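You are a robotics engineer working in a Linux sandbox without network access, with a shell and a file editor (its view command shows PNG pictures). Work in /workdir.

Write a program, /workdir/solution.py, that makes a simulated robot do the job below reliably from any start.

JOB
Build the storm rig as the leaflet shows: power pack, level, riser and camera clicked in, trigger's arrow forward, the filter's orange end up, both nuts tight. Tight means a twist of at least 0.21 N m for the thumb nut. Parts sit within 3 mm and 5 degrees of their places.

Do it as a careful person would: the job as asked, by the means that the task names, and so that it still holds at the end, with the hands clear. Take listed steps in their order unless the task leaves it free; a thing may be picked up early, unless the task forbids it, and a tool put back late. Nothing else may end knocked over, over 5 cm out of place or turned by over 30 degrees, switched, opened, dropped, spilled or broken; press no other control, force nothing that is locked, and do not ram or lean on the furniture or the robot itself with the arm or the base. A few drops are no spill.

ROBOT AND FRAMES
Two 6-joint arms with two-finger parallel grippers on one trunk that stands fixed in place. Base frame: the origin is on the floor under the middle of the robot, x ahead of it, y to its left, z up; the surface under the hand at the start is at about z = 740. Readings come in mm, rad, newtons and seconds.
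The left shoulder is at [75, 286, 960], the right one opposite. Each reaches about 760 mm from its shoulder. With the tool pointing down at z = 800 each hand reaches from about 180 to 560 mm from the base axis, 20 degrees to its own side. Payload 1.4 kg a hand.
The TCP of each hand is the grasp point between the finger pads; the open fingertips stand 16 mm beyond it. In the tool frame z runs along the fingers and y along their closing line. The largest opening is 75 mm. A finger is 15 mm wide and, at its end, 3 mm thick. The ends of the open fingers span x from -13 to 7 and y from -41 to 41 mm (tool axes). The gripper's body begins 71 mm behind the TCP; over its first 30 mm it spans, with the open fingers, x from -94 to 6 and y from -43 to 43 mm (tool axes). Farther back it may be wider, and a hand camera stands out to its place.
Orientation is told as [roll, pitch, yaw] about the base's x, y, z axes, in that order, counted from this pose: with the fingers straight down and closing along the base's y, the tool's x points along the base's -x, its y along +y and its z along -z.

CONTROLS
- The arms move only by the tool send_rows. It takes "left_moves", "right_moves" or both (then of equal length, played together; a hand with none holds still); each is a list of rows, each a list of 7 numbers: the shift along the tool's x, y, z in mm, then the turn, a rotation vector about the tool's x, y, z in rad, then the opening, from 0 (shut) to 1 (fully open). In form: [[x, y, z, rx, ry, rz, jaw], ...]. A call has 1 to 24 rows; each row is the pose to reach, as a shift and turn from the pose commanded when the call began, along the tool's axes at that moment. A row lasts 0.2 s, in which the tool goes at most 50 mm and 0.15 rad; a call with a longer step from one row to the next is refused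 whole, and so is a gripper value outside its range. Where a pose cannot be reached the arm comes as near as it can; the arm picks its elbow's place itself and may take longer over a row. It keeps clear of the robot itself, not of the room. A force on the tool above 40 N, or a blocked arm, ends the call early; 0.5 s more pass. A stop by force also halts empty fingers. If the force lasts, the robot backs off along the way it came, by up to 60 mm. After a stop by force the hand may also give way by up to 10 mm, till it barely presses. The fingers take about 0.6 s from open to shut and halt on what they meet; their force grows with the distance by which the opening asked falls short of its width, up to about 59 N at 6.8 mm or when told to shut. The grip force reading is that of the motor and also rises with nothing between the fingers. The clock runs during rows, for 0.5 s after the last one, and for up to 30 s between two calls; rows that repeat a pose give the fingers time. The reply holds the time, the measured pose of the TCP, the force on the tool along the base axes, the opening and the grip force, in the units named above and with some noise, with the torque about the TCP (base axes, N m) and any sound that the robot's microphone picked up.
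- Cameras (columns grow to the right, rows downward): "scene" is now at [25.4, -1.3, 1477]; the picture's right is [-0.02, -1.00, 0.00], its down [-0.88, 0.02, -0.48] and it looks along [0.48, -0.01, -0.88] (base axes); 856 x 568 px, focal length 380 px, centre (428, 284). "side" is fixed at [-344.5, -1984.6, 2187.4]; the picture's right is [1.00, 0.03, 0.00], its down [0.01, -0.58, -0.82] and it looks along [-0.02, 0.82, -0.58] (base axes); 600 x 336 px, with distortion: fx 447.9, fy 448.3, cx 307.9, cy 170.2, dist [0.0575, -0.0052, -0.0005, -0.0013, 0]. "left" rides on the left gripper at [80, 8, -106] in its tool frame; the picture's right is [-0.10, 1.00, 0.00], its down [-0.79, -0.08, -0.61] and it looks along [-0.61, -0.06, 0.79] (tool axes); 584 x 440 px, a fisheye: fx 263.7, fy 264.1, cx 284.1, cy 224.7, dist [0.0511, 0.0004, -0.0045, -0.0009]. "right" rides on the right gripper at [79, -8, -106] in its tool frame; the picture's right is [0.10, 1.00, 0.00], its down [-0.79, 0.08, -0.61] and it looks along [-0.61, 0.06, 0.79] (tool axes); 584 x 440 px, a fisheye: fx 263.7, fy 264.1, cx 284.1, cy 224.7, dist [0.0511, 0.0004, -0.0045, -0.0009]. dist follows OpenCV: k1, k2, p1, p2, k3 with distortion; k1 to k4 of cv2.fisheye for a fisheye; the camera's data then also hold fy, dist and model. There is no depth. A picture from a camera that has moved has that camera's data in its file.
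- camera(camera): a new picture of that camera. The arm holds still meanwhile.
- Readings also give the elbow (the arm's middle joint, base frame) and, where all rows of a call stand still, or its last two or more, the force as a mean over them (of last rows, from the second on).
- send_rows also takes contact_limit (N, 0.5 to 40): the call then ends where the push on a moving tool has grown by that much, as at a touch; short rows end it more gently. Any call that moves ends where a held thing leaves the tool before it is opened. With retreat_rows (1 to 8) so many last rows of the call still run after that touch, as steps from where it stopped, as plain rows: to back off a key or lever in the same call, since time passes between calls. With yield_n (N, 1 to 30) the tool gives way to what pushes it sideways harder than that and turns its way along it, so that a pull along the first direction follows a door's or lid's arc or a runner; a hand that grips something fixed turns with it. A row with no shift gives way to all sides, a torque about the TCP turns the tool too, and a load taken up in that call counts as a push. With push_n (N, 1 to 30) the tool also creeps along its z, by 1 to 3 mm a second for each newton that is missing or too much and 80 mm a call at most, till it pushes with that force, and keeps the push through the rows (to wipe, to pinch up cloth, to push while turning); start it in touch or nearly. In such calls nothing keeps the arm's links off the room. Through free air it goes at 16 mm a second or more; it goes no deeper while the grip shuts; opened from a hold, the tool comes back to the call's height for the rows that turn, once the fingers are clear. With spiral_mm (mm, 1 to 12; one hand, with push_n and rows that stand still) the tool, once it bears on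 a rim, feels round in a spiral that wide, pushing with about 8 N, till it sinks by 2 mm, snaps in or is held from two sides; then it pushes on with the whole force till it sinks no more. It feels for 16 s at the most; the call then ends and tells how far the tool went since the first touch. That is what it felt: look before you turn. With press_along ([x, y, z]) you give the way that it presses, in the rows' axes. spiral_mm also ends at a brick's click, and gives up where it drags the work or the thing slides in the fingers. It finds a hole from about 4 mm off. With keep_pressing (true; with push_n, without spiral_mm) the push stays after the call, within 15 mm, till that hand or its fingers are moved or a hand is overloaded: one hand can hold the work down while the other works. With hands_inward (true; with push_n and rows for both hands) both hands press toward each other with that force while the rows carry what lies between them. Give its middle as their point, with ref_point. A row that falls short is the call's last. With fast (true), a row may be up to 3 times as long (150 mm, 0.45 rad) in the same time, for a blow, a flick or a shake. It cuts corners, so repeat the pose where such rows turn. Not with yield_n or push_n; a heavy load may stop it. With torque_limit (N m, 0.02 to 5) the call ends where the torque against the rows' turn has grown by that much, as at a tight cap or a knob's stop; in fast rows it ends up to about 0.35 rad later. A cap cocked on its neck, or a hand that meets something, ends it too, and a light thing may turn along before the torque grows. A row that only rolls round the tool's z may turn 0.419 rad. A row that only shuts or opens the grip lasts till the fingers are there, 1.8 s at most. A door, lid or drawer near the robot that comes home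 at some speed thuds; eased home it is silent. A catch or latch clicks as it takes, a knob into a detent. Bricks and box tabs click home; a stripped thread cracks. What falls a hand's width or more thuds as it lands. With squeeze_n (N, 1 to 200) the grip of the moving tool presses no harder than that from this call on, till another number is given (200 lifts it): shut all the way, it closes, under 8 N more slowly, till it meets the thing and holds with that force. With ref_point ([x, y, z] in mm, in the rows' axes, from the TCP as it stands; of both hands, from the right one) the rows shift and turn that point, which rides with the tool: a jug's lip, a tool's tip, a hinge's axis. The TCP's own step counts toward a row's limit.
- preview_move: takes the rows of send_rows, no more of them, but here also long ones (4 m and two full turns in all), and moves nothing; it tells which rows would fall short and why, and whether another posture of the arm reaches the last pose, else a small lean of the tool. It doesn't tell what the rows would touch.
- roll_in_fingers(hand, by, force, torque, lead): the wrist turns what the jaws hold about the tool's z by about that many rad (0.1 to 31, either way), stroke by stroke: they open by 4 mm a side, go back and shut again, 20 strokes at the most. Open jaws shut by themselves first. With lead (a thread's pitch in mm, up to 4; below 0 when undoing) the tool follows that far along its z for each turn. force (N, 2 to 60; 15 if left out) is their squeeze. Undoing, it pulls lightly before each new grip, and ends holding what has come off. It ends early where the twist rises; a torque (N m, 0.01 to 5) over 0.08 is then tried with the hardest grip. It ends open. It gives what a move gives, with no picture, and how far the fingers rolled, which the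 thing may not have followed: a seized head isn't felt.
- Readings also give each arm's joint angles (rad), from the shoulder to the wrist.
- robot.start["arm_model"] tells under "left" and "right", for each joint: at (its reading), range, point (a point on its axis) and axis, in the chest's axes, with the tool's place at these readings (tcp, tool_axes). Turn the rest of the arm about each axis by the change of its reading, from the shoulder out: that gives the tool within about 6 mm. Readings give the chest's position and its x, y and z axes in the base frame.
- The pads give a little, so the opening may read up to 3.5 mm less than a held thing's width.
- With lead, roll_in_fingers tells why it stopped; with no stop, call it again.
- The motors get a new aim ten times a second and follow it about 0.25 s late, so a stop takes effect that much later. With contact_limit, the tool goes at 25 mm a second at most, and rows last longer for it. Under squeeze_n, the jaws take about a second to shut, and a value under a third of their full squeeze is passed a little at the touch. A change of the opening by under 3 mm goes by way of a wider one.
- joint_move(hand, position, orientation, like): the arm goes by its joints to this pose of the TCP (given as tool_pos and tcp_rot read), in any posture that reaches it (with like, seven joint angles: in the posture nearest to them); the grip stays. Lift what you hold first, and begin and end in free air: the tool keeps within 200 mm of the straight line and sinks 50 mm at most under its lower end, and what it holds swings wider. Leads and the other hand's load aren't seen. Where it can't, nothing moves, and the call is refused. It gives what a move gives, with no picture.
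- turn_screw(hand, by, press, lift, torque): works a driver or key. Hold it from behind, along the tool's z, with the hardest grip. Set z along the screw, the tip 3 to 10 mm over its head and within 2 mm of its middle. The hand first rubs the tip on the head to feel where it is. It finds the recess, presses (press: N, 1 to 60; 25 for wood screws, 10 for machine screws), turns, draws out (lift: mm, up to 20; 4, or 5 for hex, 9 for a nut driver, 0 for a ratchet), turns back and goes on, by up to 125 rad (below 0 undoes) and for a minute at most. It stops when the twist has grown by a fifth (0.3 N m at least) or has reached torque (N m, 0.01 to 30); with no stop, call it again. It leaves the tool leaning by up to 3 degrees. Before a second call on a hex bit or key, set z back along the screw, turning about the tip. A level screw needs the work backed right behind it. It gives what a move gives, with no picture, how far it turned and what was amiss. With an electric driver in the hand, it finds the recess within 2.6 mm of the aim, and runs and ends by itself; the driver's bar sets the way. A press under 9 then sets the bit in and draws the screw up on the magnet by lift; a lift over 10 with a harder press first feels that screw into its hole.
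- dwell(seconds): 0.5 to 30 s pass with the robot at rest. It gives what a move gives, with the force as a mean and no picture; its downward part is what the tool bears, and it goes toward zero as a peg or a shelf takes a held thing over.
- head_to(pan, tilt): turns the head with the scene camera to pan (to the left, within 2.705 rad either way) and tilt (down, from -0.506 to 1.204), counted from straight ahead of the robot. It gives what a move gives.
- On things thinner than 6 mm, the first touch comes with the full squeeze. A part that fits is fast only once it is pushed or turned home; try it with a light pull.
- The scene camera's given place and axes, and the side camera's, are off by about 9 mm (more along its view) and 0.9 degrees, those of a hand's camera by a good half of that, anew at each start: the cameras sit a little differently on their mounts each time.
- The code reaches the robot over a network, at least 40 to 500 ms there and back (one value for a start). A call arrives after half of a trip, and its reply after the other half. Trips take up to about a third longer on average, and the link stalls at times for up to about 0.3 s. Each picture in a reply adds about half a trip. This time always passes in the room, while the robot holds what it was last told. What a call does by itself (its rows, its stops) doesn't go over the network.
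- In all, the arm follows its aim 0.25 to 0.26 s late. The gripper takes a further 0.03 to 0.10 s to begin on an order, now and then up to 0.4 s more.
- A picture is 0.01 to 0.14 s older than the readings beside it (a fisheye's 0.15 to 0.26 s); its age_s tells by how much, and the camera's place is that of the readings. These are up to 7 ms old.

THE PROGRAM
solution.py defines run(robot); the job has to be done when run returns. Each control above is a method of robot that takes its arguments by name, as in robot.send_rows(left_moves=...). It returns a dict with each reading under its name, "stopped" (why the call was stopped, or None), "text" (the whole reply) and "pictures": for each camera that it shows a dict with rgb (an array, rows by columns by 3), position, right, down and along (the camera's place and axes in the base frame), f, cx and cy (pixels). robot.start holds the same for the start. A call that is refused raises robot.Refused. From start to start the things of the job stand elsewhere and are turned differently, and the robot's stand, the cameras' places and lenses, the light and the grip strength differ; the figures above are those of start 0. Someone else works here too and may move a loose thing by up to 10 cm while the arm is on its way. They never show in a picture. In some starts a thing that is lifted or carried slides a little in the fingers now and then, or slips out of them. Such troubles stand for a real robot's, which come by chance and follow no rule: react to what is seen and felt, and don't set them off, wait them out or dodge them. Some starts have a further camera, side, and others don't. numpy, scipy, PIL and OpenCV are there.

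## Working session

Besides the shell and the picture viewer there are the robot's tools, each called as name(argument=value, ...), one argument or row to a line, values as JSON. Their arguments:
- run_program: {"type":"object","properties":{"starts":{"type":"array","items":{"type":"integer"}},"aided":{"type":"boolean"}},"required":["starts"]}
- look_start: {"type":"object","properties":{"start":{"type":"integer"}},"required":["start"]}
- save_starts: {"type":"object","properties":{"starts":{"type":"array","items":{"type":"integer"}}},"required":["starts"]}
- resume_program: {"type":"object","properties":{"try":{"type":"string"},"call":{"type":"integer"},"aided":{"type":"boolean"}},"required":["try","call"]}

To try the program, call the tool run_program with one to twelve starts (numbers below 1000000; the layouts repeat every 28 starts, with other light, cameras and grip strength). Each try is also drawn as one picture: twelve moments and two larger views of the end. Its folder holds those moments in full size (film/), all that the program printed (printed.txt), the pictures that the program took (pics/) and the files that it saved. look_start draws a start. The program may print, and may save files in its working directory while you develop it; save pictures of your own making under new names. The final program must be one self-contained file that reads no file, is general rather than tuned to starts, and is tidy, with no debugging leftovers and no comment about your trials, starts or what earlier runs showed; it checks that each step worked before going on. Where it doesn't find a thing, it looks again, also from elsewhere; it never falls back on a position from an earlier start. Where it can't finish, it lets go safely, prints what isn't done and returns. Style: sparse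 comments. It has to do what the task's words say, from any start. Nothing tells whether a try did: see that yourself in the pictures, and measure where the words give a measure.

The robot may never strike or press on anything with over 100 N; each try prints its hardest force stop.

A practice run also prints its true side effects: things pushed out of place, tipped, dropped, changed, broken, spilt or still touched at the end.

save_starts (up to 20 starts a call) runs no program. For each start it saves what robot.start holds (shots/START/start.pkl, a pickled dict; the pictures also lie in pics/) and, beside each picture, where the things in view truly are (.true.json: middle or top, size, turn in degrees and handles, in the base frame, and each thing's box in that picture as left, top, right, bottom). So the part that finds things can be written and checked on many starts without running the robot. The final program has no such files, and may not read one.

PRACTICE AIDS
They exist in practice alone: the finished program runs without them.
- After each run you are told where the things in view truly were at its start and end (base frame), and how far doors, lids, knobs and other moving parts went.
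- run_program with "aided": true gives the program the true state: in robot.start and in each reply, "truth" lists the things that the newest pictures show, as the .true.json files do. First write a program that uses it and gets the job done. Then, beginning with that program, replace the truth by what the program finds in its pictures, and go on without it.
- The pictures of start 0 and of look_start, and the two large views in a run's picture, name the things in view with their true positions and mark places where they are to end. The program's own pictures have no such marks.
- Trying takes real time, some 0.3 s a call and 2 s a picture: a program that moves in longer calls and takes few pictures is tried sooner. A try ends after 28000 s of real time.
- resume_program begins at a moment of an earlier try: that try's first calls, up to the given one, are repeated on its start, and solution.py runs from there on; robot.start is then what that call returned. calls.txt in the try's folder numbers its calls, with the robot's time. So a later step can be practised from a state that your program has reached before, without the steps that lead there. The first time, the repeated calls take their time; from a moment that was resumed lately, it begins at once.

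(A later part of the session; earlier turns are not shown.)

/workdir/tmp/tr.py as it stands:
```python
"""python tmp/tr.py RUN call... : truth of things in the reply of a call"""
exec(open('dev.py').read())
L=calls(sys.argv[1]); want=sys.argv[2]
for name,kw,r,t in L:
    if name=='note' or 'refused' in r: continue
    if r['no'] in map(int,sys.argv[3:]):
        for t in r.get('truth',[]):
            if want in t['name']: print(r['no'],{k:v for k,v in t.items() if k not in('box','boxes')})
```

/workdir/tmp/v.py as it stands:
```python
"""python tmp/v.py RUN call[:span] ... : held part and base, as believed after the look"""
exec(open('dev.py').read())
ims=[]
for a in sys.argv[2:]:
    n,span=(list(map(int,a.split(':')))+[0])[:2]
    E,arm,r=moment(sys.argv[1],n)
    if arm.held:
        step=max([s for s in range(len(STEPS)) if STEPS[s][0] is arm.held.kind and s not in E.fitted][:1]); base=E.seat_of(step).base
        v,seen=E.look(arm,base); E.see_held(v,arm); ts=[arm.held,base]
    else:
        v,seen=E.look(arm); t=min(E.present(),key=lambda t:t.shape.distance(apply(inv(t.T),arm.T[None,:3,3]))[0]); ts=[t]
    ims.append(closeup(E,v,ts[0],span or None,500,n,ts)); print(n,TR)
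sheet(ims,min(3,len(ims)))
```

View /workdir/tmp/m.png

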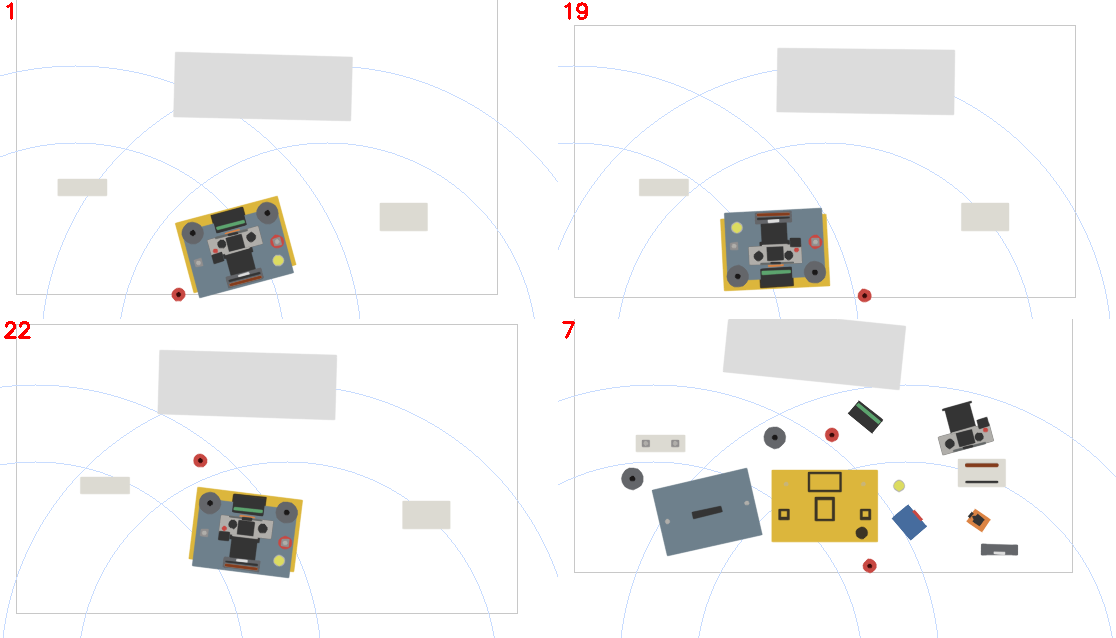

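```bash
cd /workdir && sed -i 's/E.see_held(v,arm)/E.see_held(v,arm,True)/' tmp/v.py; python tmp/v.py 029_start5 216:260 221:260 235:260; python tmp/tr.py 029_start5 camera 207 216 221 235
```

```text
216 ['!came0.21/11', '!came0.27/7']
221 ['came0.35/7']
235 ['came0.46/3']
207 {'name': 'camera riser', 'centre': [431.0, -231.0, 775.0], 'size': [52.0, 66.0, 52.0], 'yaw': -95.0, 'tilt': 0, 'foot_top_z': [749.0, 801.0]}
207 {'name': 'silver camera', 'centre': [516.0, -485.0, 788.0], 'size': [124.0, 104.0, 97.0], 'yaw': 61.0, 'tilt': 0, 'foot_top_z': [740.0, 837.0]}
216 {'name': 'camera riser', 'centre': [431.0, -231.0, 775.0], 'size': [52.0, 66.0, 52.0], 'yaw': -95.0, 'tilt': 0, 'foot_top_z': [749.0, 801.0]}
216 {'name': 'silver camera', 'centre': [404.0, -240.0, 852.0], 'size': [124.0, 104.0, 97.0], 'yaw': -95.0, 'tilt': 13, 'foot_top_z': [790.0, 914.0]}
221 {'name': 'camera riser', 'centre': [431.0, -231.0, 775.0], 'size': [52.0, 66.0, 52.0], 'yaw': -95.0, 'tilt': 0, 'foot_top_z': [749.0, 801.0]}
221 {'name': 'silver camera', 'centre': [407.0, -240.0, 852.0], 'size': [124.0, 104.0, 97.0], 'yaw': -94.0, 'tilt': 10, 'foot_top_z': [790.0, 913.0]}
235 {'name': 'camera riser', 'centre': [432.0, -231.0, 775.0], 'size': [52.0, 66.0, 52.0], 'yaw': -95.0, 'tilt': 0, 'foot_top_z': [749.0, 801.0]}
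235 {'name': 'silver camera', 'centre': [414.0, -227.0, 843.0], 'size': [124.0, 104.0, 97.0], 'yaw': -96.0, 'tilt': 0, 'foot_top_z': [794.0, 891.0]}
```

View /workdir/tmp/m.png

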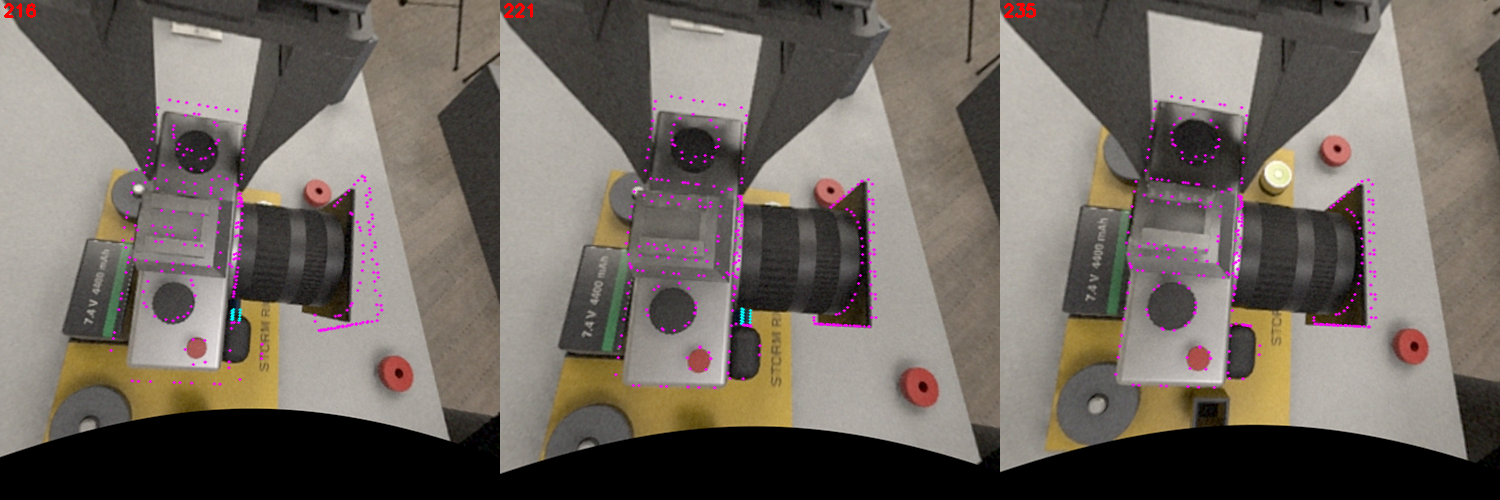

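```bash
cd /workdir && python show.py 029_start10 2 380 450 | cut -c1-170; python show.py 029_start10 0 450 886 | cut -c1-120 | awk 'NR%12<4' | head -40;  python tmp/tr.py 029_start10 dark 385 392 396 400 404 408 412 416 420 430 440 460 500 600 700 800 880
```

```text
== 029_start10
381 look plat0.62/2 roof0.94/2 hold0.48/1
381 aimed [-0.6 0.5 86.4]
383 r 24 {'contact_limit': 6} [267. -183.5 956.6] F [-1. -0. 0.] w 0.9 stopped in row 4 (right hand): touch
383 lowered [-0.1 -0.2 79.1]
384 r 6 {'push_n': 10, 'spiral_mm': 3} [265.3 -184. 955.2] F [-0. -1. 9.] w 0.9 the right tool went since the first touch: [-0.8, -0.3, 0.0]
384 spiral [-0.9 -0. 78. ]
385 look plat0.65/3 roof0.95/3 hold0.55/1
385 seen [-0.8 1.2 78.9]
389 look plat0.70/0 roof0.93/2 hold0.76/1
389 held filt0.76/7
392 look plat0.62/2 roof0.94/1 hold0.49/1
394 look plat0.62/2 roof0.95/3 hold0.48/0
394 aimed [-0.2 0.2 85.5]
395 r 24 {'contact_limit': 6} [267.6 -182.9 956.5] F [-2. 0. 0.] w 0.9 stopped in row 4 (right hand): touch
395 lowered [-0.8 0.6 79. ]
396 r 6 {'push_n': 10, 'spiral_mm': 3} [266. -182.8 955.1] F [1. -0. 8.] w 0.9 the right tool went since the first touch: [-0.9, -0.4, -0.2]
396 spiral [-1.9 1. 78. ]
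397 look plat0.61/2 roof0.93/2 hold0.53/0
397 seen [-2.2 2.1 78.6]
401 look plat0.71/0 roof0.91/1 hold0.75/0
401 held filt0.73/4
404 look plat0.63/1 roof0.96/1 hold0.46/0
407 look plat0.60/2 roof0.94/1 hold0.49/1
407 aimed [-1.1 -0.7 86. ]
408 r 18 {'contact_limit': 6} [266.7 -182.2 956.8] F [-2. -1. -0.] w 0.9 stopped in row 6 (right hand): touch
408 lowered [-2. -1.2 79.2]
409 r 6 {'push_n': 10, 'spiral_mm': 3} [265.1 -181.2 955.2] F [0. -2. 10.] w 0.9 the right tool went since the first touch: [-1.4, 0.8, -0.4]
409 spiral [-3.9 -0.7 77.9]
410 look plat0.60/2 roof0.96/2 hold0.48/1
410 seen [-3.6 0.1 78.4]
412 PRINT Setback: the square dark filter did not go home.
414 look plat0.71/0 roof0.90/1 hold0.74/1
414 held filt0.74/4
417 look plat0.61/2 roof0.95/1 hold0.46/1
421 look plat0.60/1 roof0.96/1 hold0.47/0
421 aimed [-0.8 0.1 86.5]
424 r 13 {'contact_limit': 6} [266.9 -183.6 956.8] F [-2. -1. 0.] w 0.9 stopped in row 5 (right hand): touch
424 lowered [0.6 -0.5 79.1]
425 r 6 {'push_n': 10, 'spiral_mm': 3} [265.2 -184.1 955.1] F [2. 0. 8.] w 0.9 the right tool went since the first touch: [-1.0, -0.7, -0.5]
425 spiral [-0.8 -0.2 77.8]
426 look plat0.62/3 roof0.94/1 hold0.49/0
426 seen [-1.7 0.4 78.4]
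430 look plat0.71/1 roof0.92/2 hold0.74/0
430 held filt0.74/3
433 look plat0.59/0 roof0.95/1 !hold0.44/0
435 look plat0.60/1 roof0.94/1 hold0.50/1
435 aimed [-1. -0.3 86.7]
437 r 24 {'contact_limit': 6} [267.4 -183.2 957.1] F [-2. -0. -0.] w 0.9 stopped in row 5 (right hand): touch
437 lowered [-1.1 -0.4 79.2]
438 r 6 {'push_n': 10, 'spiral_mm': 3} [265.7 -182.4 955. ] F [1. -1. 12.] w 0.9 the right tool went since the first touch: [-1.3, 0.9, -0.5]
438 spiral [-2.6 -0. 77.6]
439 look plat0.65/3 roof0.93/2 hold0.51/2
439 seen [-2.4 1.5 77.9]
443 look plat0.71/0 roof0.89/1 hold0.72/0
443 held filt0.76/3
446 look plat0.64/1 roof0.94/1 hold0.55/1
450 look plat0.61/0 roof0.94/1 hold0.49/1
450 aimed [-1.1 1.6 85.5]
== 029_start10
450 aimed [-1.1 1.6 85.5]
451 lowered [-1.8 2. 79.1]
481 lowered [1. 1. 17.2]
482 spiral [2.6 2.6 14.7]
483 seen [3.2 3.2 15.6]
493 aimed [0.1 0.7 22.5]
523 lowered [0.4 -0.1 17. ]
524 spiral [3.6 0.8 14.7]
525 seen [3.2 1.6 15.5]
527 PRINT Setback: the square dark filter did not go home.
570 aimed [0.2 -0.9 22.4]
571 lowered [1.4 1.2 15.6]
572 spiral [3.6 2.7 14.3]
573 seen [4.2 3.1 15. ]
598 seen [4.2 1.8 14.5]
610 aimed [-0.1 0.3 20.8]
612 lowered [0.6 0.6 14.9]
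613 spiral [1.1 2. 13.5]
645 seen [1.9 0.7 13.9]
647 PRINT Setback: the square dark filter did not go home.
654 aimed [-0.1 -0.9 22.8]
658 lowered [0.3 -0.7 15. ]
691 spiral [3.4 0.7 13.2]
692 seen [3.2 1.8 13.7]
703 aimed [-1.3 -0.8 21.4]
704 lowered [-0.6 -0.3 14.5]
734 lowered [0.8 1. 13.8]
735 spiral [0.7 2.6 12.2]
736 seen [3.2 2.3 13.5]
748 aimed [-0.2 -0.2 21. ]
777 aimed [-0.6 0.3 20.9]
781 lowered [-0.4 0.3 13.6]
782 spiral [1.2 0.5 11.1]
784 seen [1.9 1.3 12.3]
827 aimed [-0.3 -0.5 22.2]
828 lowered [0.4 0.2 13.1]
829 spiral [0.3 1.4 11. ]
831 seen [1.7 1.9 12.1]
866 seen [2.8 1.9 11.5]
385 {'name': 'square dark filter', 'centre': [268.0, -178.0, 917.0], 'size': [75.0, 2.0, 75.0], 'yaw': 86.0, 'tilt': 2, 'foot_top_z': [879.0, 955.0]}
392 {'name': 'square dark filter', 'centre': [267.0, -179.0, 928.0], 'size': [75.0, 2.0, 75.0], 'yaw': 87.0, 'tilt': 1, 'foot_top_z': [890.0, 966.0]}
396 {'name': 'square dark filter', 'centre': [269.0, -177.0, 917.0], 'size': [75.0, 2.0, 75.0], 'yaw': 86.0, 'tilt': 3, 'foot_top_z': [879.0, 954.0]}
400 {'name': 'square dark filter', 'centre': [239.0, -177.0, 938.0], 'size': [75.0, 2.0, 75.0], 'yaw': 87.0, 'tilt': 1, 'foot_top_z': [900.0, 976.0]}
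404 {'name': 'square dark filter', 'centre': [267.0, -179.0, 928.0], 'size': [75.0, 2.0, 75.0], 'yaw': 86.0, 'tilt': 2, 'foot_top_z': [889.0, 966.0]}
408 {'name': 'square dark filter', 'centre': [267.0, -177.0, 917.0], 'size': [75.0, 2.0, 75.0], 'yaw': 87.0, 'tilt': 1, 'foot_top_z': [879.0, 955.0]}
412 {'name': 'square dark filter', 'centre': [265.0, -176.0, 927.0], 'size': [75.0, 2.0, 75.0], 'yaw': 87.0, 'tilt': 2, 'foot_top_z': [889.0, 965.0]}
416 {'name': 'square dark filter', 'centre': [269.0, -179.0, 929.0], 'size': [75.0, 2.0, 75.0], 'yaw': 86.0, 'tilt': 2, 'foot_top_z': [890.0, 967.0]}
420 {'name': 'square dark filter', 'centre': [268.0, -178.0, 925.0], 'size': [75.0, 2.0, 75.0], 'yaw': 86.0, 'tilt': 2, 'foot_top_z': [886.0, 963.0]}
430 {'name': 'square dark filter', 'centre': [241.0, -179.0, 937.0], 'size': [75.0, 2.0, 75.0], 'yaw': 86.0, 'tilt': 1, 'foot_top_z': [899.0, 976.0]}
440 {'name': 'square dark filter', 'centre': [263.0, -180.0, 924.0], 'size': [75.0, 2.0, 75.0], 'yaw': 86.0, 'tilt': 2, 'foot_top_z': [885.0, 962.0]}
460 {'name': 'square dark filter', 'centre': [268.0, -180.0, 928.0], 'size': [75.0, 2.0, 75.0], 'yaw': 86.0, 'tilt': 2, 'foot_top_z': [889.0, 967.0]}
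500 {'name': 'square dark filter', 'centre': [430.0, -524.0, 819.0], 'size': [75.0, 2.0, 75.0], 'yaw': -94.0, 'tilt': 2, 'foot_top_z': [780.0, 858.0]}
600 {'name': 'square dark filter', 'centre': [459.0, -528.0, 809.0], 'size': [75.0, 2.0, 75.0], 'yaw': -95.0, 'tilt': 3, 'foot_top_z': [771.0, 847.0]}
700 {'name': 'square dark filter', 'centre': [457.0, -528.0, 812.0], 'size': [75.0, 2.0, 75.0], 'yaw': -95.0, 'tilt': 2, 'foot_top_z': [774.0, 851.0]}
800 {'name': 'square dark filter', 'centre': [459.0, -529.0, 801.0], 'size': [75.0, 2.0, 75.0], 'yaw': -95.0, 'tilt': 2, 'foot_top_z': [763.0, 839.0]}
880 {'name': 'square dark filter', 'centre': [461.0, -530.0, 800.0], 'size': [75.0, 2.0, 75.0], 'yaw': -95.0, 'tilt': 3, 'foot_top_z': [763.0, 838.0]}
```

```bash
cd /workdir && wc -l src/*.py
```

```text
   115 src/a_geo.py
   201 src/b_shape.py
   159 src/c_parts.py
   278 src/d_view.py
   119 src/e_arm.py
   134 src/f_belief.py
   471 src/g_plan.py
   375 src/h_eyes.py
   133 src/i_hands.py
   356 src/j_skills.py
   380 src/k_job.py
  2721 total
```

```bash
cd /workdir && cat src/a_geo.py src/b_shape.py src/c_parts.py
```

```text
"""Builds the storm rig with two arms, guided by the head camera and the hand cameras.

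Lengths are in mm, angles in rad, poses are 4x4 matrices.
"""
import itertools
import re
from collections import Counter, namedtuple
from dataclasses import dataclass, replace
from functools import lru_cache

import cv2
import numpy as np
from scipy.linalg import block_diag
from scipy.sparse.csgraph import dijkstra
from scipy.spatial.distance import cdist
from scipy.spatial.transform import Rotation

TABLE = 740.0
EX, EY, EZ = np.eye(3)
PI = np.pi


class Setback(Exception):
    """A step did not go as planned; the scene has to be looked at anew."""


class NoWay(Setback):
    """An arm finds no free way; it has not moved."""


# ---------------------------------------------------------------- geometry

def norm(v):
    return np.linalg.norm(v, axis=-1)


def unit(v):
    return v / (norm(v)[..., None] + 1e-12)


def pose(p=(0, 0, 0), R=np.eye(3)):
    T = np.zeros(np.broadcast_shapes(np.shape(p)[:-1], np.shape(R)[:-2]) + (4, 4))
    T[..., :3, :3], T[..., :3, 3], T[..., 3, 3] = R, p, 1
    return T


def spin(axis, angle):
    i, j = (axis + 1) % 3, (axis + 2) % 3
    T = np.tile(np.eye(4), np.shape(angle) + (1, 1))
    T[..., i, i] = T[..., j, j] = np.cos(angle)
    T[..., j, i], T[..., i, j] = np.sin(angle), -np.sin(angle)
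    return T


def inv(T):
    R = np.swapaxes(T[..., :3, :3], -1, -2)
    return pose(-(R @ T[..., :3, 3:])[..., 0], R)


def apply(T, X):
    X = np.asarray(X, float)
    return X @ np.swapaxes(T[..., :3, :3], -1, -2) + (T[..., :3, 3] if X.ndim == 1 else T[..., None, :3, 3])


def twist(v):
    v = np.asarray(v, float)
    return pose(v[..., :3], Rotation.from_rotvec(v[..., 3:].copy()).as_matrix())


def untwist(T):
    return np.concatenate([T[..., :3, 3], Rotation.from_matrix(T[..., :3, :3]).as_rotvec()], -1)


def adjoint(T):
    R = T[:3, :3]
    return np.block([[R, np.cross(T[:3, 3], R.T).T], [np.zeros((3, 3)), R]])


def raised(T, height):
    return pose(np.multiply.outer(height, EZ)) @ T


def backed(T, distance):
    return T @ pose(np.multiply.outer(distance, -EZ))


def standing(x, y, yaw, z=TABLE):
    return pose(np.stack(np.broadcast_arrays(x, y, z), -1)) @ spin(2, yaw)


def yaw_of(T):
    return np.arctan2(T[..., 1, 0] - T[..., 0, 1], T[..., 0, 0] + T[..., 1, 1])


def lean_of(T):
    return np.arccos(np.clip(T[..., 2, 2], -1, 1))


def wrap(a, period=2 * PI):
    return (a + period / 2) % period - period / 2


def gap(A, B):
    v = untwist(inv(A) @ B)
    return norm(v[..., :3]), norm(v[..., 3:])


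def line(A, B, steps):
    return A @ twist(np.outer(np.arange(1, steps + 1) / steps, untwist(inv(A) @ B)))


def grid(*axes):
    return np.stack(np.meshgrid(*axes, indexing='ij'), -1).reshape(-1, len(axes))


# ---------------------------------------------------------------- shapes

FACES = ((0, 3, 2, 1), (4, 5, 6, 7), (0, 1, 5, 4), (1, 2, 6, 5), (2, 3, 7, 6), (3, 0, 4, 7))


def prism(colour, low, high, fillet=0.0):
    return dict(colour=colour, corners=np.array([*low, *high], float), fillet=fillet)


def box(colour, x, y, z, fillet=0.0, top=None):
    """A span is (from, to), or one number for a width about zero. `top` tapers the box."""
    def ring(x, y, z):
        (x0, x1), (y0, y1) = [sorted(s) if isinstance(s, tuple) else (-s / 2, s / 2) for s in (x, y)]
        return [(x0, y0, z), (x1, y0, z), (x1, y1, z), (x0, y1, z)]
    return prism(colour, ring(x, y, z[0]), ring(*(top or (x, y)), z[1]), fillet)


def rod(colour, diameter, at, span, axis=2, fillet=0.0, bore=0.0):
    centre = np.insert(np.array(at, float), axis, 0)
    return dict(colour=colour, radius=diameter / 2, centre=centre, span=span, axis=axis, fillet=fillet, bore=bore / 2)


def frame(colour, at, inside, outside, z):
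    (x, y), (a, b), (c, d) = at, np.divide(inside, 2), np.divide(outside, 2)
    return [box(colour, (x - c, x - a), (y - d, y + d), z), box(colour, (x + a, x + c), (y - d, y + d), z),
            box(colour, (x - a, x + a), (y - d, y - b), z), box(colour, (x - a, x + a), (y + b, y + d), z)]


def prism_planes(corners):
    quads = corners[np.array(FACES)]
    normals = unit(np.cross(quads[:, 2] - quads[:, 0], quads[:, 3] - quads[:, 1]))
    return normals, (normals * quads.mean(1)).sum(1)


def prism_edges(solid, step):
    corners, r = solid['corners'], solid['fillet']
    normals, _ = prism_planes(corners)
    for f, g in itertools.combinations(range(6), 2):
        shared = sorted(set(FACES[f]) & set(FACES[g]))
        if len(shared) < 2:
            continue
        a, b = corners[shared]
        length = norm(b - a)
        if length > 2 * r + 2.5:
            s = np.arange(r + 1, length - r - 1, step)
            s += (length - r - 1 - s[-1]) / 2
            along, n1, n2 = (b - a) / length, normals[f], normals[g]
            P = a + s[:, None] * along - r * (n1 + n2) / (1 + n1 @ n2)
            yield P, along, n1, n2, r


def rod_edges(solid, step):
    k, r, (lo, hi) = solid['axis'], solid['fillet'], solid['span']
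    axis, u, v = np.roll(np.eye(3), -k, 0)
    for radius, out, r in ((solid['radius'], 1, r), (solid['bore'], -1, 0)):
        if radius:
            a = np.linspace(0, 2 * PI, max(12, int(6.3 * radius / step)), endpoint=False)[:, None]
            radial = np.cos(a) * u + np.sin(a) * v
            for end, s in ((lo, -1), (hi, 1)):
                P = solid['centre'] + (radius - r) * radial + (end - s * r) * axis
                yield P, np.cross(axis, radial), out * radial, s * axis, r
    s = np.arange(lo + 1 + solid['fillet'], hi - 1 - solid['fillet'], step)
    for side in (axis, -axis):
        yield solid['centre'] + s[:, None] * axis, side, np.zeros(3), np.zeros(3), solid['radius']


def block_of(solid):
    """A solid as an obstacle: its frame, half sizes, and the radius of its corners about that frame's z."""
    if 'corners' in solid:
        lo, hi = solid['corners'].min(0), solid['corners'].max(0)
        return pose((lo + hi) / 2), (hi - lo) / 2, 0.0
    axes, r, (lo, hi) = np.roll(np.eye(3), -solid['axis'] - 1, 0).T, solid['radius'], solid['span']
    return pose(solid['centre'] + axes[:, 2] * (lo + hi) / 2, axes), np.array([r, r, (hi - lo) / 2]), r


class Shape:
    """A union of coloured prisms and rods, with sample points along its edges."""

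    def __init__(self, solids, step=2.0):
        prisms = [s for s in solids if 'corners' in s]
        self.rods = [s for s in solids if 'radius' in s]
        self.solids = prisms + self.rods
        planes = [prism_planes(s['corners']) for s in prisms]
        self.normals = np.array([p[0] for p in planes]).reshape(-1, 6, 3)
        self.offsets = np.array([p[1] for p in planes]).reshape(-1, 6)
        self.colours = np.array([s['colour'] for s in self.solids], float)
        rows = []
        for s in self.solids:
            for P, *rest in (prism_edges if 'corners' in s else rod_edges)(s, step):
                rows.append(np.hstack([P, *(np.broadcast_to(c, P.shape) for c in rest[:3]), np.full((len(P), 1), rest[3])]))
        self.edges = np.vstack(rows)
        frames, self.halves, self.radii = (np.array(x) for x in zip(*map(block_of, self.solids)))
        self.to_blocks = inv(frames)
        self.skin = self.cover(frames)
        self.lo, self.hi = self.skin.min(0), self.skin.max(0)
        self.middle = (self.lo + self.hi) / 2
        self.reach = norm(self.hi - self.lo) / 2 + 1

    def cover(self, frames, step=13):
        points = []
        for T, half, r in zip(frames, self.halves, self.radii):
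            P = grid(*(np.linspace(-h, h, int(2 * h / step) + 2 + (r > 0)) for h in half))
            P = P[(np.abs(P) > half - 1e-6).any(1)]
            if r:
                P[:, :2] *= r / np.maximum(norm(P[:, :2]), r)[:, None]
            points.append(apply(T, P))
        points = np.vstack(points)
        points = points[self.distance(points) > -0.6]
        return points[np.unique(np.round(points / 5), axis=0, return_index=True)[1]]

    def distance(self, X):
        """Signed distance from points (n, 3) to the solids' bounding blocks."""
        d = np.abs(apply(self.to_blocks, X)) - self.halves[:, None]
        r = self.radii[:, None]
        a, b = d[..., 0] + r, d[..., 1] + r
        flat = np.hypot(np.maximum(a, 0), np.maximum(b, 0)) + np.minimum(np.maximum(a, b), 0) - r
        up = d[..., 2]
        return (np.hypot(np.maximum(flat, 0), np.maximum(up, 0)) + np.minimum(np.maximum(flat, up), 0)).min(0)

    def cast(self, eye, dirs, shrink=0.0):
        """Distance, solid and surface normal where each ray from `eye` first hits."""
        best, which, normal = np.full(len(dirs), np.inf), np.zeros(len(dirs), int), np.zeros((len(dirs), 3))
        to_middle = self.middle - eye
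        near = to_middle @ to_middle - np.maximum(dirs @ to_middle, 0) ** 2 < self.reach ** 2
        near |= norm(to_middle) < self.reach
        if not near.any():
            return best, which, normal
        D = dirs[near]
        rows = np.arange(len(D))
        hits, normals = [], []
        if len(self.normals):
            rate = (D @ self.normals.reshape(-1, 3).T).reshape(len(D), -1, 6)
            t = (self.offsets - shrink - self.normals @ eye) / np.where(np.abs(rate) < 1e-9, 1e-9, rate)
            enter = np.where(rate <= -1e-9, t, -np.inf)
            first, last = enter.max(2), np.where(rate > -1e-9, t, np.inf).min(2)
            first = np.where((first < last) & (first > 0), first, np.inf)
            s = first.argmin(1)
            hits.append((first[rows, s], s))
            normals.append(self.normals[s, enter[rows, s].argmax(1)])
        for i, s in enumerate(self.rods, len(self.normals)):
            t, n = self.cast_rod(s, eye, D, shrink)
            hits.append((t, np.full(len(D), i)))
            normals.append(n)
        hits = np.array(hits)
        k = hits[:, 0].argmin(0)
        best[near], which[near], normal[near] = hits[k, 0, rows], hits[k, 1, rows], np.array(normals)[k, rows]
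        return best, which, normal

    @staticmethod
    def cast_rod(s, eye, D, shrink):
        k = s['axis']
        flat = 1 - np.eye(3)[k]
        o, d = (eye - s['centre']) * flat, D * flat
        a, b = (d * d).sum(1) + 1e-12, d @ o

        def wall(radius):
            root = np.sqrt(np.maximum(b * b - a * (o @ o - radius ** 2), 0))
            return (-b - root) / a, (-b + root) / a
        rate = np.where(np.abs(D[:, k]) < 1e-9, 1e-9, D[:, k])
        caps = (np.array([s['span'][0] + shrink, s['span'][1] - shrink])[:, None] - eye[k]) / rate
        t0, t1 = wall(s['radius'] - shrink)
        first, last = np.maximum(t0, caps.min(0)), np.minimum(t1, caps.max(0))
        side = np.where(t0 > caps.min(0), 1.0, 0.0)
        if s['bore']:
            h0, h1 = wall(s['bore'] + shrink)
            inside = (first > h0) & (first < h1)
            first, side = np.where(inside, h1, first), np.where(inside, -1.0, side)
        normal = np.where(side[:, None] != 0, side[:, None] * unit(o + first[:, None] * d),
                          -np.sign(rate)[:, None] * np.eye(3)[k])
        return np.where((first < last) & (first > 0), first, np.inf), normal

    def outline(self, eye):
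        """The edge points as seen from `eye`: place, tangent, rounding, and whether each can show."""
        E = self.edges
        P, T, n1, n2, r = E[:, :3], E[:, 3:6], E[:, 6:9], E[:, 9:12], E[:, 12]
        view = unit(eye - P)
        f1, f2 = (n1 * view).sum(1), (n2 * view).sum(1)
        across = unit(np.cross(T, view))
        across *= np.where(((n1 + n2) * across).sum(1) < 0, -1, 1)[:, None]
        contour = f1 * f2 <= 0
        keep = contour | ((f1 > 0) & (r < 1.2))
        P = P + r[:, None] * np.where(contour[:, None], across, unit(n1 + n2))
        return P, T, np.where(n1.any(1), r, 0), keep

    def lying(self, bearing, angle):
        """Its pose on level ground, over the origin, when the side at this bearing and angle from -z is down."""
        T, rims = spin(1, angle) @ spin(2, -bearing), self.edges[self.edges[:, 6:9].any(1)]
        return pose(-np.r_[apply(T, self.middle)[:2], (apply(T, rims[:, :3])[:, 2] - rims[:, 12]).min()]) @ T


class Balls:
    """A union of balls (x, y, z, radius), as an obstacle."""

    def __init__(self, balls):
        self.X, self.r = balls[:, :3], balls[:, 3]
        self.lo, self.hi = (self.X - self.r[:, None]).min(0), (self.X + self.r[:, None]).max(0)

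    def distance(self, X):
        return (cdist(X, self.X) - self.r).min(1)


# ---------------------------------------------------------------- the kit

# Colours of level faces against the table's, and how bright upright faces are against level ones.
BLACK, SHINY_BLACK, HOLE = (0.26, 0.26, 0.26, 0.62), (0.3, 0.26, 0.18, 0.6), (0.13, 0.12, 0.12, 1)
GREY, SCREEN, SLATE = (0.5, 0.51, 0.53, 0.62), (0.5, 0.52, 0.52, 0.62), (0.55, 0.64, 0.7, 0.7)
SILVER, BRASSY, STEEL = (0.88, 0.87, 0.85, 0.77), (1.0, 0.9, 0.6, 0.7), (0.72, 0.71, 0.71, 1)
WHITE, PAPER, CLEAR = (1.1, 1.09, 1.05, 0.85), (1.25, 1.22, 1.18, 1), (0.85, 0.82, 0.78, 1)
YELLOW, ORANGE, AMBER = (1.13, 0.91, 0.3, 0.65), (1.25, 0.66, 0.34, 0.56), (0.66, 0.3, 0.14, 1)
RED, DARK_RED, LIME = (1.0, 0.36, 0.33, 0.6), (0.29, 0.05, 0.04, 1), (1.1, 1.22, 0.48, 0.7)
GREEN, BLUE, MIRROR = (0.46, 0.82, 0.55, 0.6), (0.35, 0.54, 0.79, 0.61), (0.88, 0.88, 0.88, 0.93)
ALONG_Y, ALONG_X = (0, PI), (PI / 2, -PI / 2)
ENDS, SIDES, FLAT = [(0, 0), (0, 180)], [(0, 90), (180, 90), (90, 90), (-90, 90)], [(90, 90)]
TILTS = np.radians([-25, -12, 0, 10, 20, 30, 38, 44, 50, 60, 70, 80])


@dataclass(eq=False)
class Grip:
    """The tool's pose in a part's frame. Only a fine grip serves to put the part into its seat."""
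    T: np.ndarray
    width: float
    fine: bool
    cost: float


def grip(point, closings, width, cost=0.0, tilts=TILTS):
    """Ways to take a part with the fingertips at `point`. A cost of 3 or more means: for shifting it only."""
    closing, tilt = grid(closings, tilts).T
    T = pose(point) @ spin(2, closing) @ spin(0, PI) @ spin(2, PI) @ spin(1, -tilt) @ pose((0, 0, -8))
    return [Grip(t, width, cost < 3, cost + a * a * (1 if a > 0 else 3)) for t, a in zip(T, tilt)]


def shows_foot(grip):
    x, _, z = inv(grip.T)[:3, 3] - (80, 0, -106)
    return x < 0.04 * z


class Kind:
    """A sort of thing. Its grips are given but for its symmetry.

    turns: how many turns about z leave it the same (0: round); entry: where it begins to enter its seat;
    lift: how high it comes free; drop: how far over its seat the fingers have to leave it;
    top: where fingertips can press it home; clicks: whether it has to click in;
    falls: how it can lie after a fall, in degrees as for Shape.lying.
    """

    def __init__(self, name, solids, turns=1, grips=(), entry=0.0, lift=10.0, drop=0.0, mass=0.05, top=None,
                 clicks=False, falls=()):
        self.name, self.shape, self.mass, self.top, self.clicks = name, Shape(solids), mass, top, clicks
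        self.rests = [self.shape.lying(*np.radians(fall)) for fall in falls]
        self.grips = [replace(g, cost=g.cost + 2 * (not shows_foot(g))) for g in grips]
        self.lift, self.drop = lift, drop
        self.entry = entry * EZ if np.isscalar(entry) else np.array(entry, float)
        self.round, self.period = not turns, 2 * PI / (turns or 24)
        self.twins = spin(2, np.arange(turns or 24) * self.period)


def plate_solids():
    solids = [box(YELLOW, 250, 170, (4, 9)), rod(SHINY_BLACK, 26, (88, -64), (9, 16), bore=18.7)]
    for s in (-1, 1):
        solids += frame(SHINY_BLACK, (97 * s, -20), (17, 17), (23.6, 23.6), (9, 41))
        solids.append(rod(BRASSY, 8, (92 * s, 52), (9, 34.5), fillet=1.3))
    return (solids + frame(SHINY_BLACK, (0, 58), (73, 41), (77.4, 44.8), (9, 21.8))
            + frame(SHINY_BLACK, (0, -8), (37.4, 47.4), (44.8, 54.8), (9, 22.7)))


def camera_solids():
    return [box(BLACK, 123, (10, 51.5), (8.8, 62.4), 2), box(SILVER, 123, (10, 51.5), (62.4, 78), 1.5),
            rod(BLACK, 58.8, (0, 42), (-50, 8), 1), rod(SILVER, 58.8, (0, 42), (8, 10), 1),
            box(BLACK, 70, (-52, -50), (8, 78)), box(BLACK, (-61.1, -37.9), (-5.7, 14), (11.7, 62.8), 5),
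            rod(BLACK, 20, (39.9, 31.8), (78, 83.5)), rod(BLACK, 18, (-32, 33.7), (78, 83.5)),
            rod(RED, 8.8, (-51, 21.7), (78, 81)), box(SILVER, 38, (11, 50.5), (78, 90), top=(30, (18.8, 51.5))),
            box(SILVER, (6, 12), (22.8, 46.6), (90, 96.8)), box(SILVER, (-12, -6), (22.8, 46.6), (90, 96.8)),
            box(SCREEN, (-42.3, 35.2), (50.5, 51.8), (13.9, 58.3)), box(BLACK, 21.8, (48.5, 52), (70.1, 85.7)),
            box(BLACK, 36.5, (-9.7, 44), (0, 8))]


def holder_solids():
    solids = [box(GREY, 84, (3.6, 11.5), (77, 83)), box(PAPER, 24.2, (5, 10.2), (82, 83.1)),
              box(GREY, 82, (-11.4, 3.2), (0, 3.3))]
    for s in (-1, 1):
        solids.append(box(GREY, (38.4 * s, 42 * s), (-11.4, 11.5), (0, 82)))
        solids += [box(GREY, (x * s, 42 * s), y, (0, 82))
                   for x, y in ((31.1, (8.8, 11.5)), (32.1, (3.6, 6.2)), (32.1, (-5.6, 0.4)), (32.1, (-11.4, -8.6)))]
    return solids


ARROW = [[(-0.05, -15, z), (0.05, -15, z), (6.1, -4.9, z), (-6.1, -4.9, z)] for z in (29, 30.1)]
POST_SOLIDS = [box(STEEL, 16, 16, (0, 186)), rod(SILVER, 8, (0, 0), (186, 204), fillet=1)]

PLATE = Kind('ground plate', plate_solids(), 1,
             grip((0, -8, 20), ALONG_X, 44.8, 3) + grip((0, -8, 20), ALONG_Y, 54.8, 3), lift=0, mass=1.1)
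LEVEL = Kind('bubble level', [rod(MIRROR, 25, (0, 0), (7, 18.8), fillet=1), rod(MIRROR, 17.5, (0, 0), (0, 7)),
                              rod(LIME, 21, (0, 0), (18, 18.9))], 0,
             grip((0, 0, 19), [0], 25), entry=7, top=(0, 0, 19), clicks=True, falls=[*ENDS, (0, 62), (0, 90)])
PACK = Kind('power pack', [box(BLACK, 70.6, 38.4, (1.5, 40), 2), box(BLACK, 71, 39, (0, 1.5)),
                           box(GREEN, 66.6, (-14.3, -8.2), (39, 40.1))], 2,
            grip((0, 0, 30), [0], 38.4) + grip((22, 0, 32), ALONG_Y, 38.4, 3) + grip((0, 0, 32), [PI / 2], 70.6, 4),
            entry=13, mass=0.2, top=(0, 0, 40), clicks=True, falls=ENDS + SIDES)
WEIGHT = Kind('round weight', [rod(GREY, 50, (0, 0), (0, 16), fillet=1, bore=10.5),
                               rod(HOLE, 10.5, (0, 0), (0, 15))], 0,
              grip((0, 0, 11.5), [0], 50) + grip((-4, 0, 14), [0], 50, 3, TILTS[4:9]), entry=25.5, mass=0.25,
              top=(0, 0, 16), falls=[(0, 0), (0, 90)])
RISER = Kind('camera riser', [box(BLUE, 36.3, 46.3, (0, 39.7)), box(BLUE, 48.1, 66, (39.7, 45)),
                              *frame(BLUE, (0, 0), (38.1, 56.3), (48.1, 66), (45, 52)),
                              box(RED, (23, 28), 28, (40.4, 48.5), 0.8)], 1,
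             grip((0, 0, 46), ALONG_Y, 66) + [g for s in (-1, 1) for g in grip((14 * s, 0, 47), ALONG_Y, 66, 3)
                                              + grip((0, 26 * s, 47), [-s * PI / 2], 48.1, 3)],
             entry=13.7, top=(0, 0, 45), clicks=True, falls=[*ENDS, (0, 76), (180, 81), (90, 76), (-90, 76)])
CAMERA = Kind('silver camera', camera_solids(), 1,
              grip((32, 30.7, 66), ALONG_Y, 41.5) + grip((40, 30.7, 64), ALONG_Y, 41.5, 0.5)
              + grip((0, -20, 44), ALONG_X, 58.8, 3) + grip((-28, 30.7, 73), ALONG_Y, 41.5, 3.5), entry=7,
              mass=0.5, top=(0, 30, 96.8), clicks=True,
              falls=[(0, 0), *SIDES, (-90, 166), (-23, 90), (-150, 90)])
TRIGGER = Kind('lightning trigger', [box(ORANGE, 34, (-19.7, 22.5), (6, 30), 2.5), prism(BLACK, *ARROW),
                                     rod(BLACK, 13, (0, 18), (-22.4, -19), 1), box(BLACK, 18, (-7.5, 10.5), (0, 2)),
                                     box(BLACK, 10, (-5, 8), (2, 6))], 1,
               grip((0, 1.4, 20), ALONG_X, 34) + grip((0, 0, 21), ALONG_Y, 45, 3), entry=(0, 22, 0),
               falls=[*ENDS, *SIDES, (0, 37), (180, 37)])
HOLDER = Kind('filter holder', holder_solids(), 1,
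              grip((0, 7.5, 82), ALONG_Y, 8) + [g for s in (-1, 1) for g in grip((38 * s, 0, 66), ALONG_Y, 23, 3)
                                                + grip((36.6 * s, 0, 62), ALONG_X, 11, 3.5)], entry=75,
              top=(0, 7.5, 83), falls=ENDS + SIDES)
DARK_FILTER = Kind('square dark filter', [box(BLACK, 75, 2, (0, 75))], 2,
                   [g for x in (0, -20, 20) for g in grip((x, 0, 71), [0], 2, abs(x) / 20)], entry=79.7, lift=24,
                   drop=22, falls=FLAT)
TALL_FILTER = Kind('tall graduated filter',
                   [box(colour, 75, 2, z) for colour, z in
                    zip(np.linspace(CLEAR, AMBER, 6), itertools.pairwise((0, 42, 47, 52, 57, 63, 100)))], 2,
                   [g for x in (0, -20, 20) for g in grip((x, 0, 94), [0], 2, abs(x) / 20)], entry=79.7, lift=24,
                   top=(0, 0, 100), falls=FLAT)
FILTERS = DARK_FILTER, TALL_FILTER
POST = Kind('roof post', POST_SOLIDS, 4,
            [g for z in (172, 140, 110) for g in grip((0, 0, z), [0], 16, (172 - z) / 200)],
            entry=32, lift=34, top=(0, 0, 204), falls=FLAT)
RACKED = *FILTERS, POST
ROOF = Kind('rain roof', [box(SLATE, 230, 160, (0, 3)), box(BLACK, 69, 13.6, (3, 24), 1.5)]
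            + [rod(SILVER, 8.5, (97 * s, 0), (2.5, 3.1)) for s in (-1, 1)], 2,
            grip((0, 0, 15), [0], 13.6) + grip((0, 0, 16), [PI / 2], 69, 2), entry=18, falls=ENDS)
NUT = Kind('thumb nut', [rod(RED, 30, (0, 0), (4.5, 14), fillet=0.7, bore=8.4), rod(RED, 16, (0, 0), (0, 4.5)),
                         rod(DARK_RED, 8.4, (0, 0), (4.5, 13.7))], 0,
           grip((0, 0, 11), [0], 30, 0, [0]) + grip((0, 0, 11.5), [0], 30, 3), entry=15, drop=6,
           falls=[*ENDS, (0, 90)])
FILTER_STAND = Kind('filter stand', [box(WHITE, 111, 64, (0, 5))]
                    + [box(WHITE, 82.8, (17 * s, 24 * s), (5, 21)) for s in (-1, 1)], 2)
POST_STAND = Kind('post stand', [box(WHITE, 115, 37, (0, 5))]
                  + [box(WHITE, (22.6 * s, 47.4 * s), 24.8, (5, 30)) for s in (-1, 1)], 2)
LEAFLET = Kind('leaflet', [prism(PAPER, *[[(x, y + d, z) for x, d in ((-210, 0), (210, 0), (210, 3), (-210, 3))]
                                          for y, z in ((0, 0), (148, 257))])])
SHELF = Shape([box(GREY, (-200, 159), 860, (793, 856))], 50)

# The leaflet's order: part, the step that it sits on (None: the plate), and its place there.
STEPS = [(LEVEL, None, (88, -64, 9)), (PACK, None, (0, 58, 9)),
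         (WEIGHT, None, (-92, 52, 9)), (WEIGHT, None, (92, 52, 9)),
         (RISER, None, (0, -8, 9)), (CAMERA, 4, (0, -17.2, 45)), (TRIGGER, 5, (0, 34, 92)),
         (HOLDER, 5, (0, -58.2, 3)), (DARK_FILTER, 7, (0, 1.9, 3.3)), (TALL_FILTER, 7, (0, -7.1, 3.3)),
         (POST, None, (97, -20, 9)), (POST, None, (-97, -20, 9)), (ROOF, None, (0, -20, 195)),
         (NUT, 12, (97, 0, 3)), (NUT, 12, (-97, 0, 3))]
```

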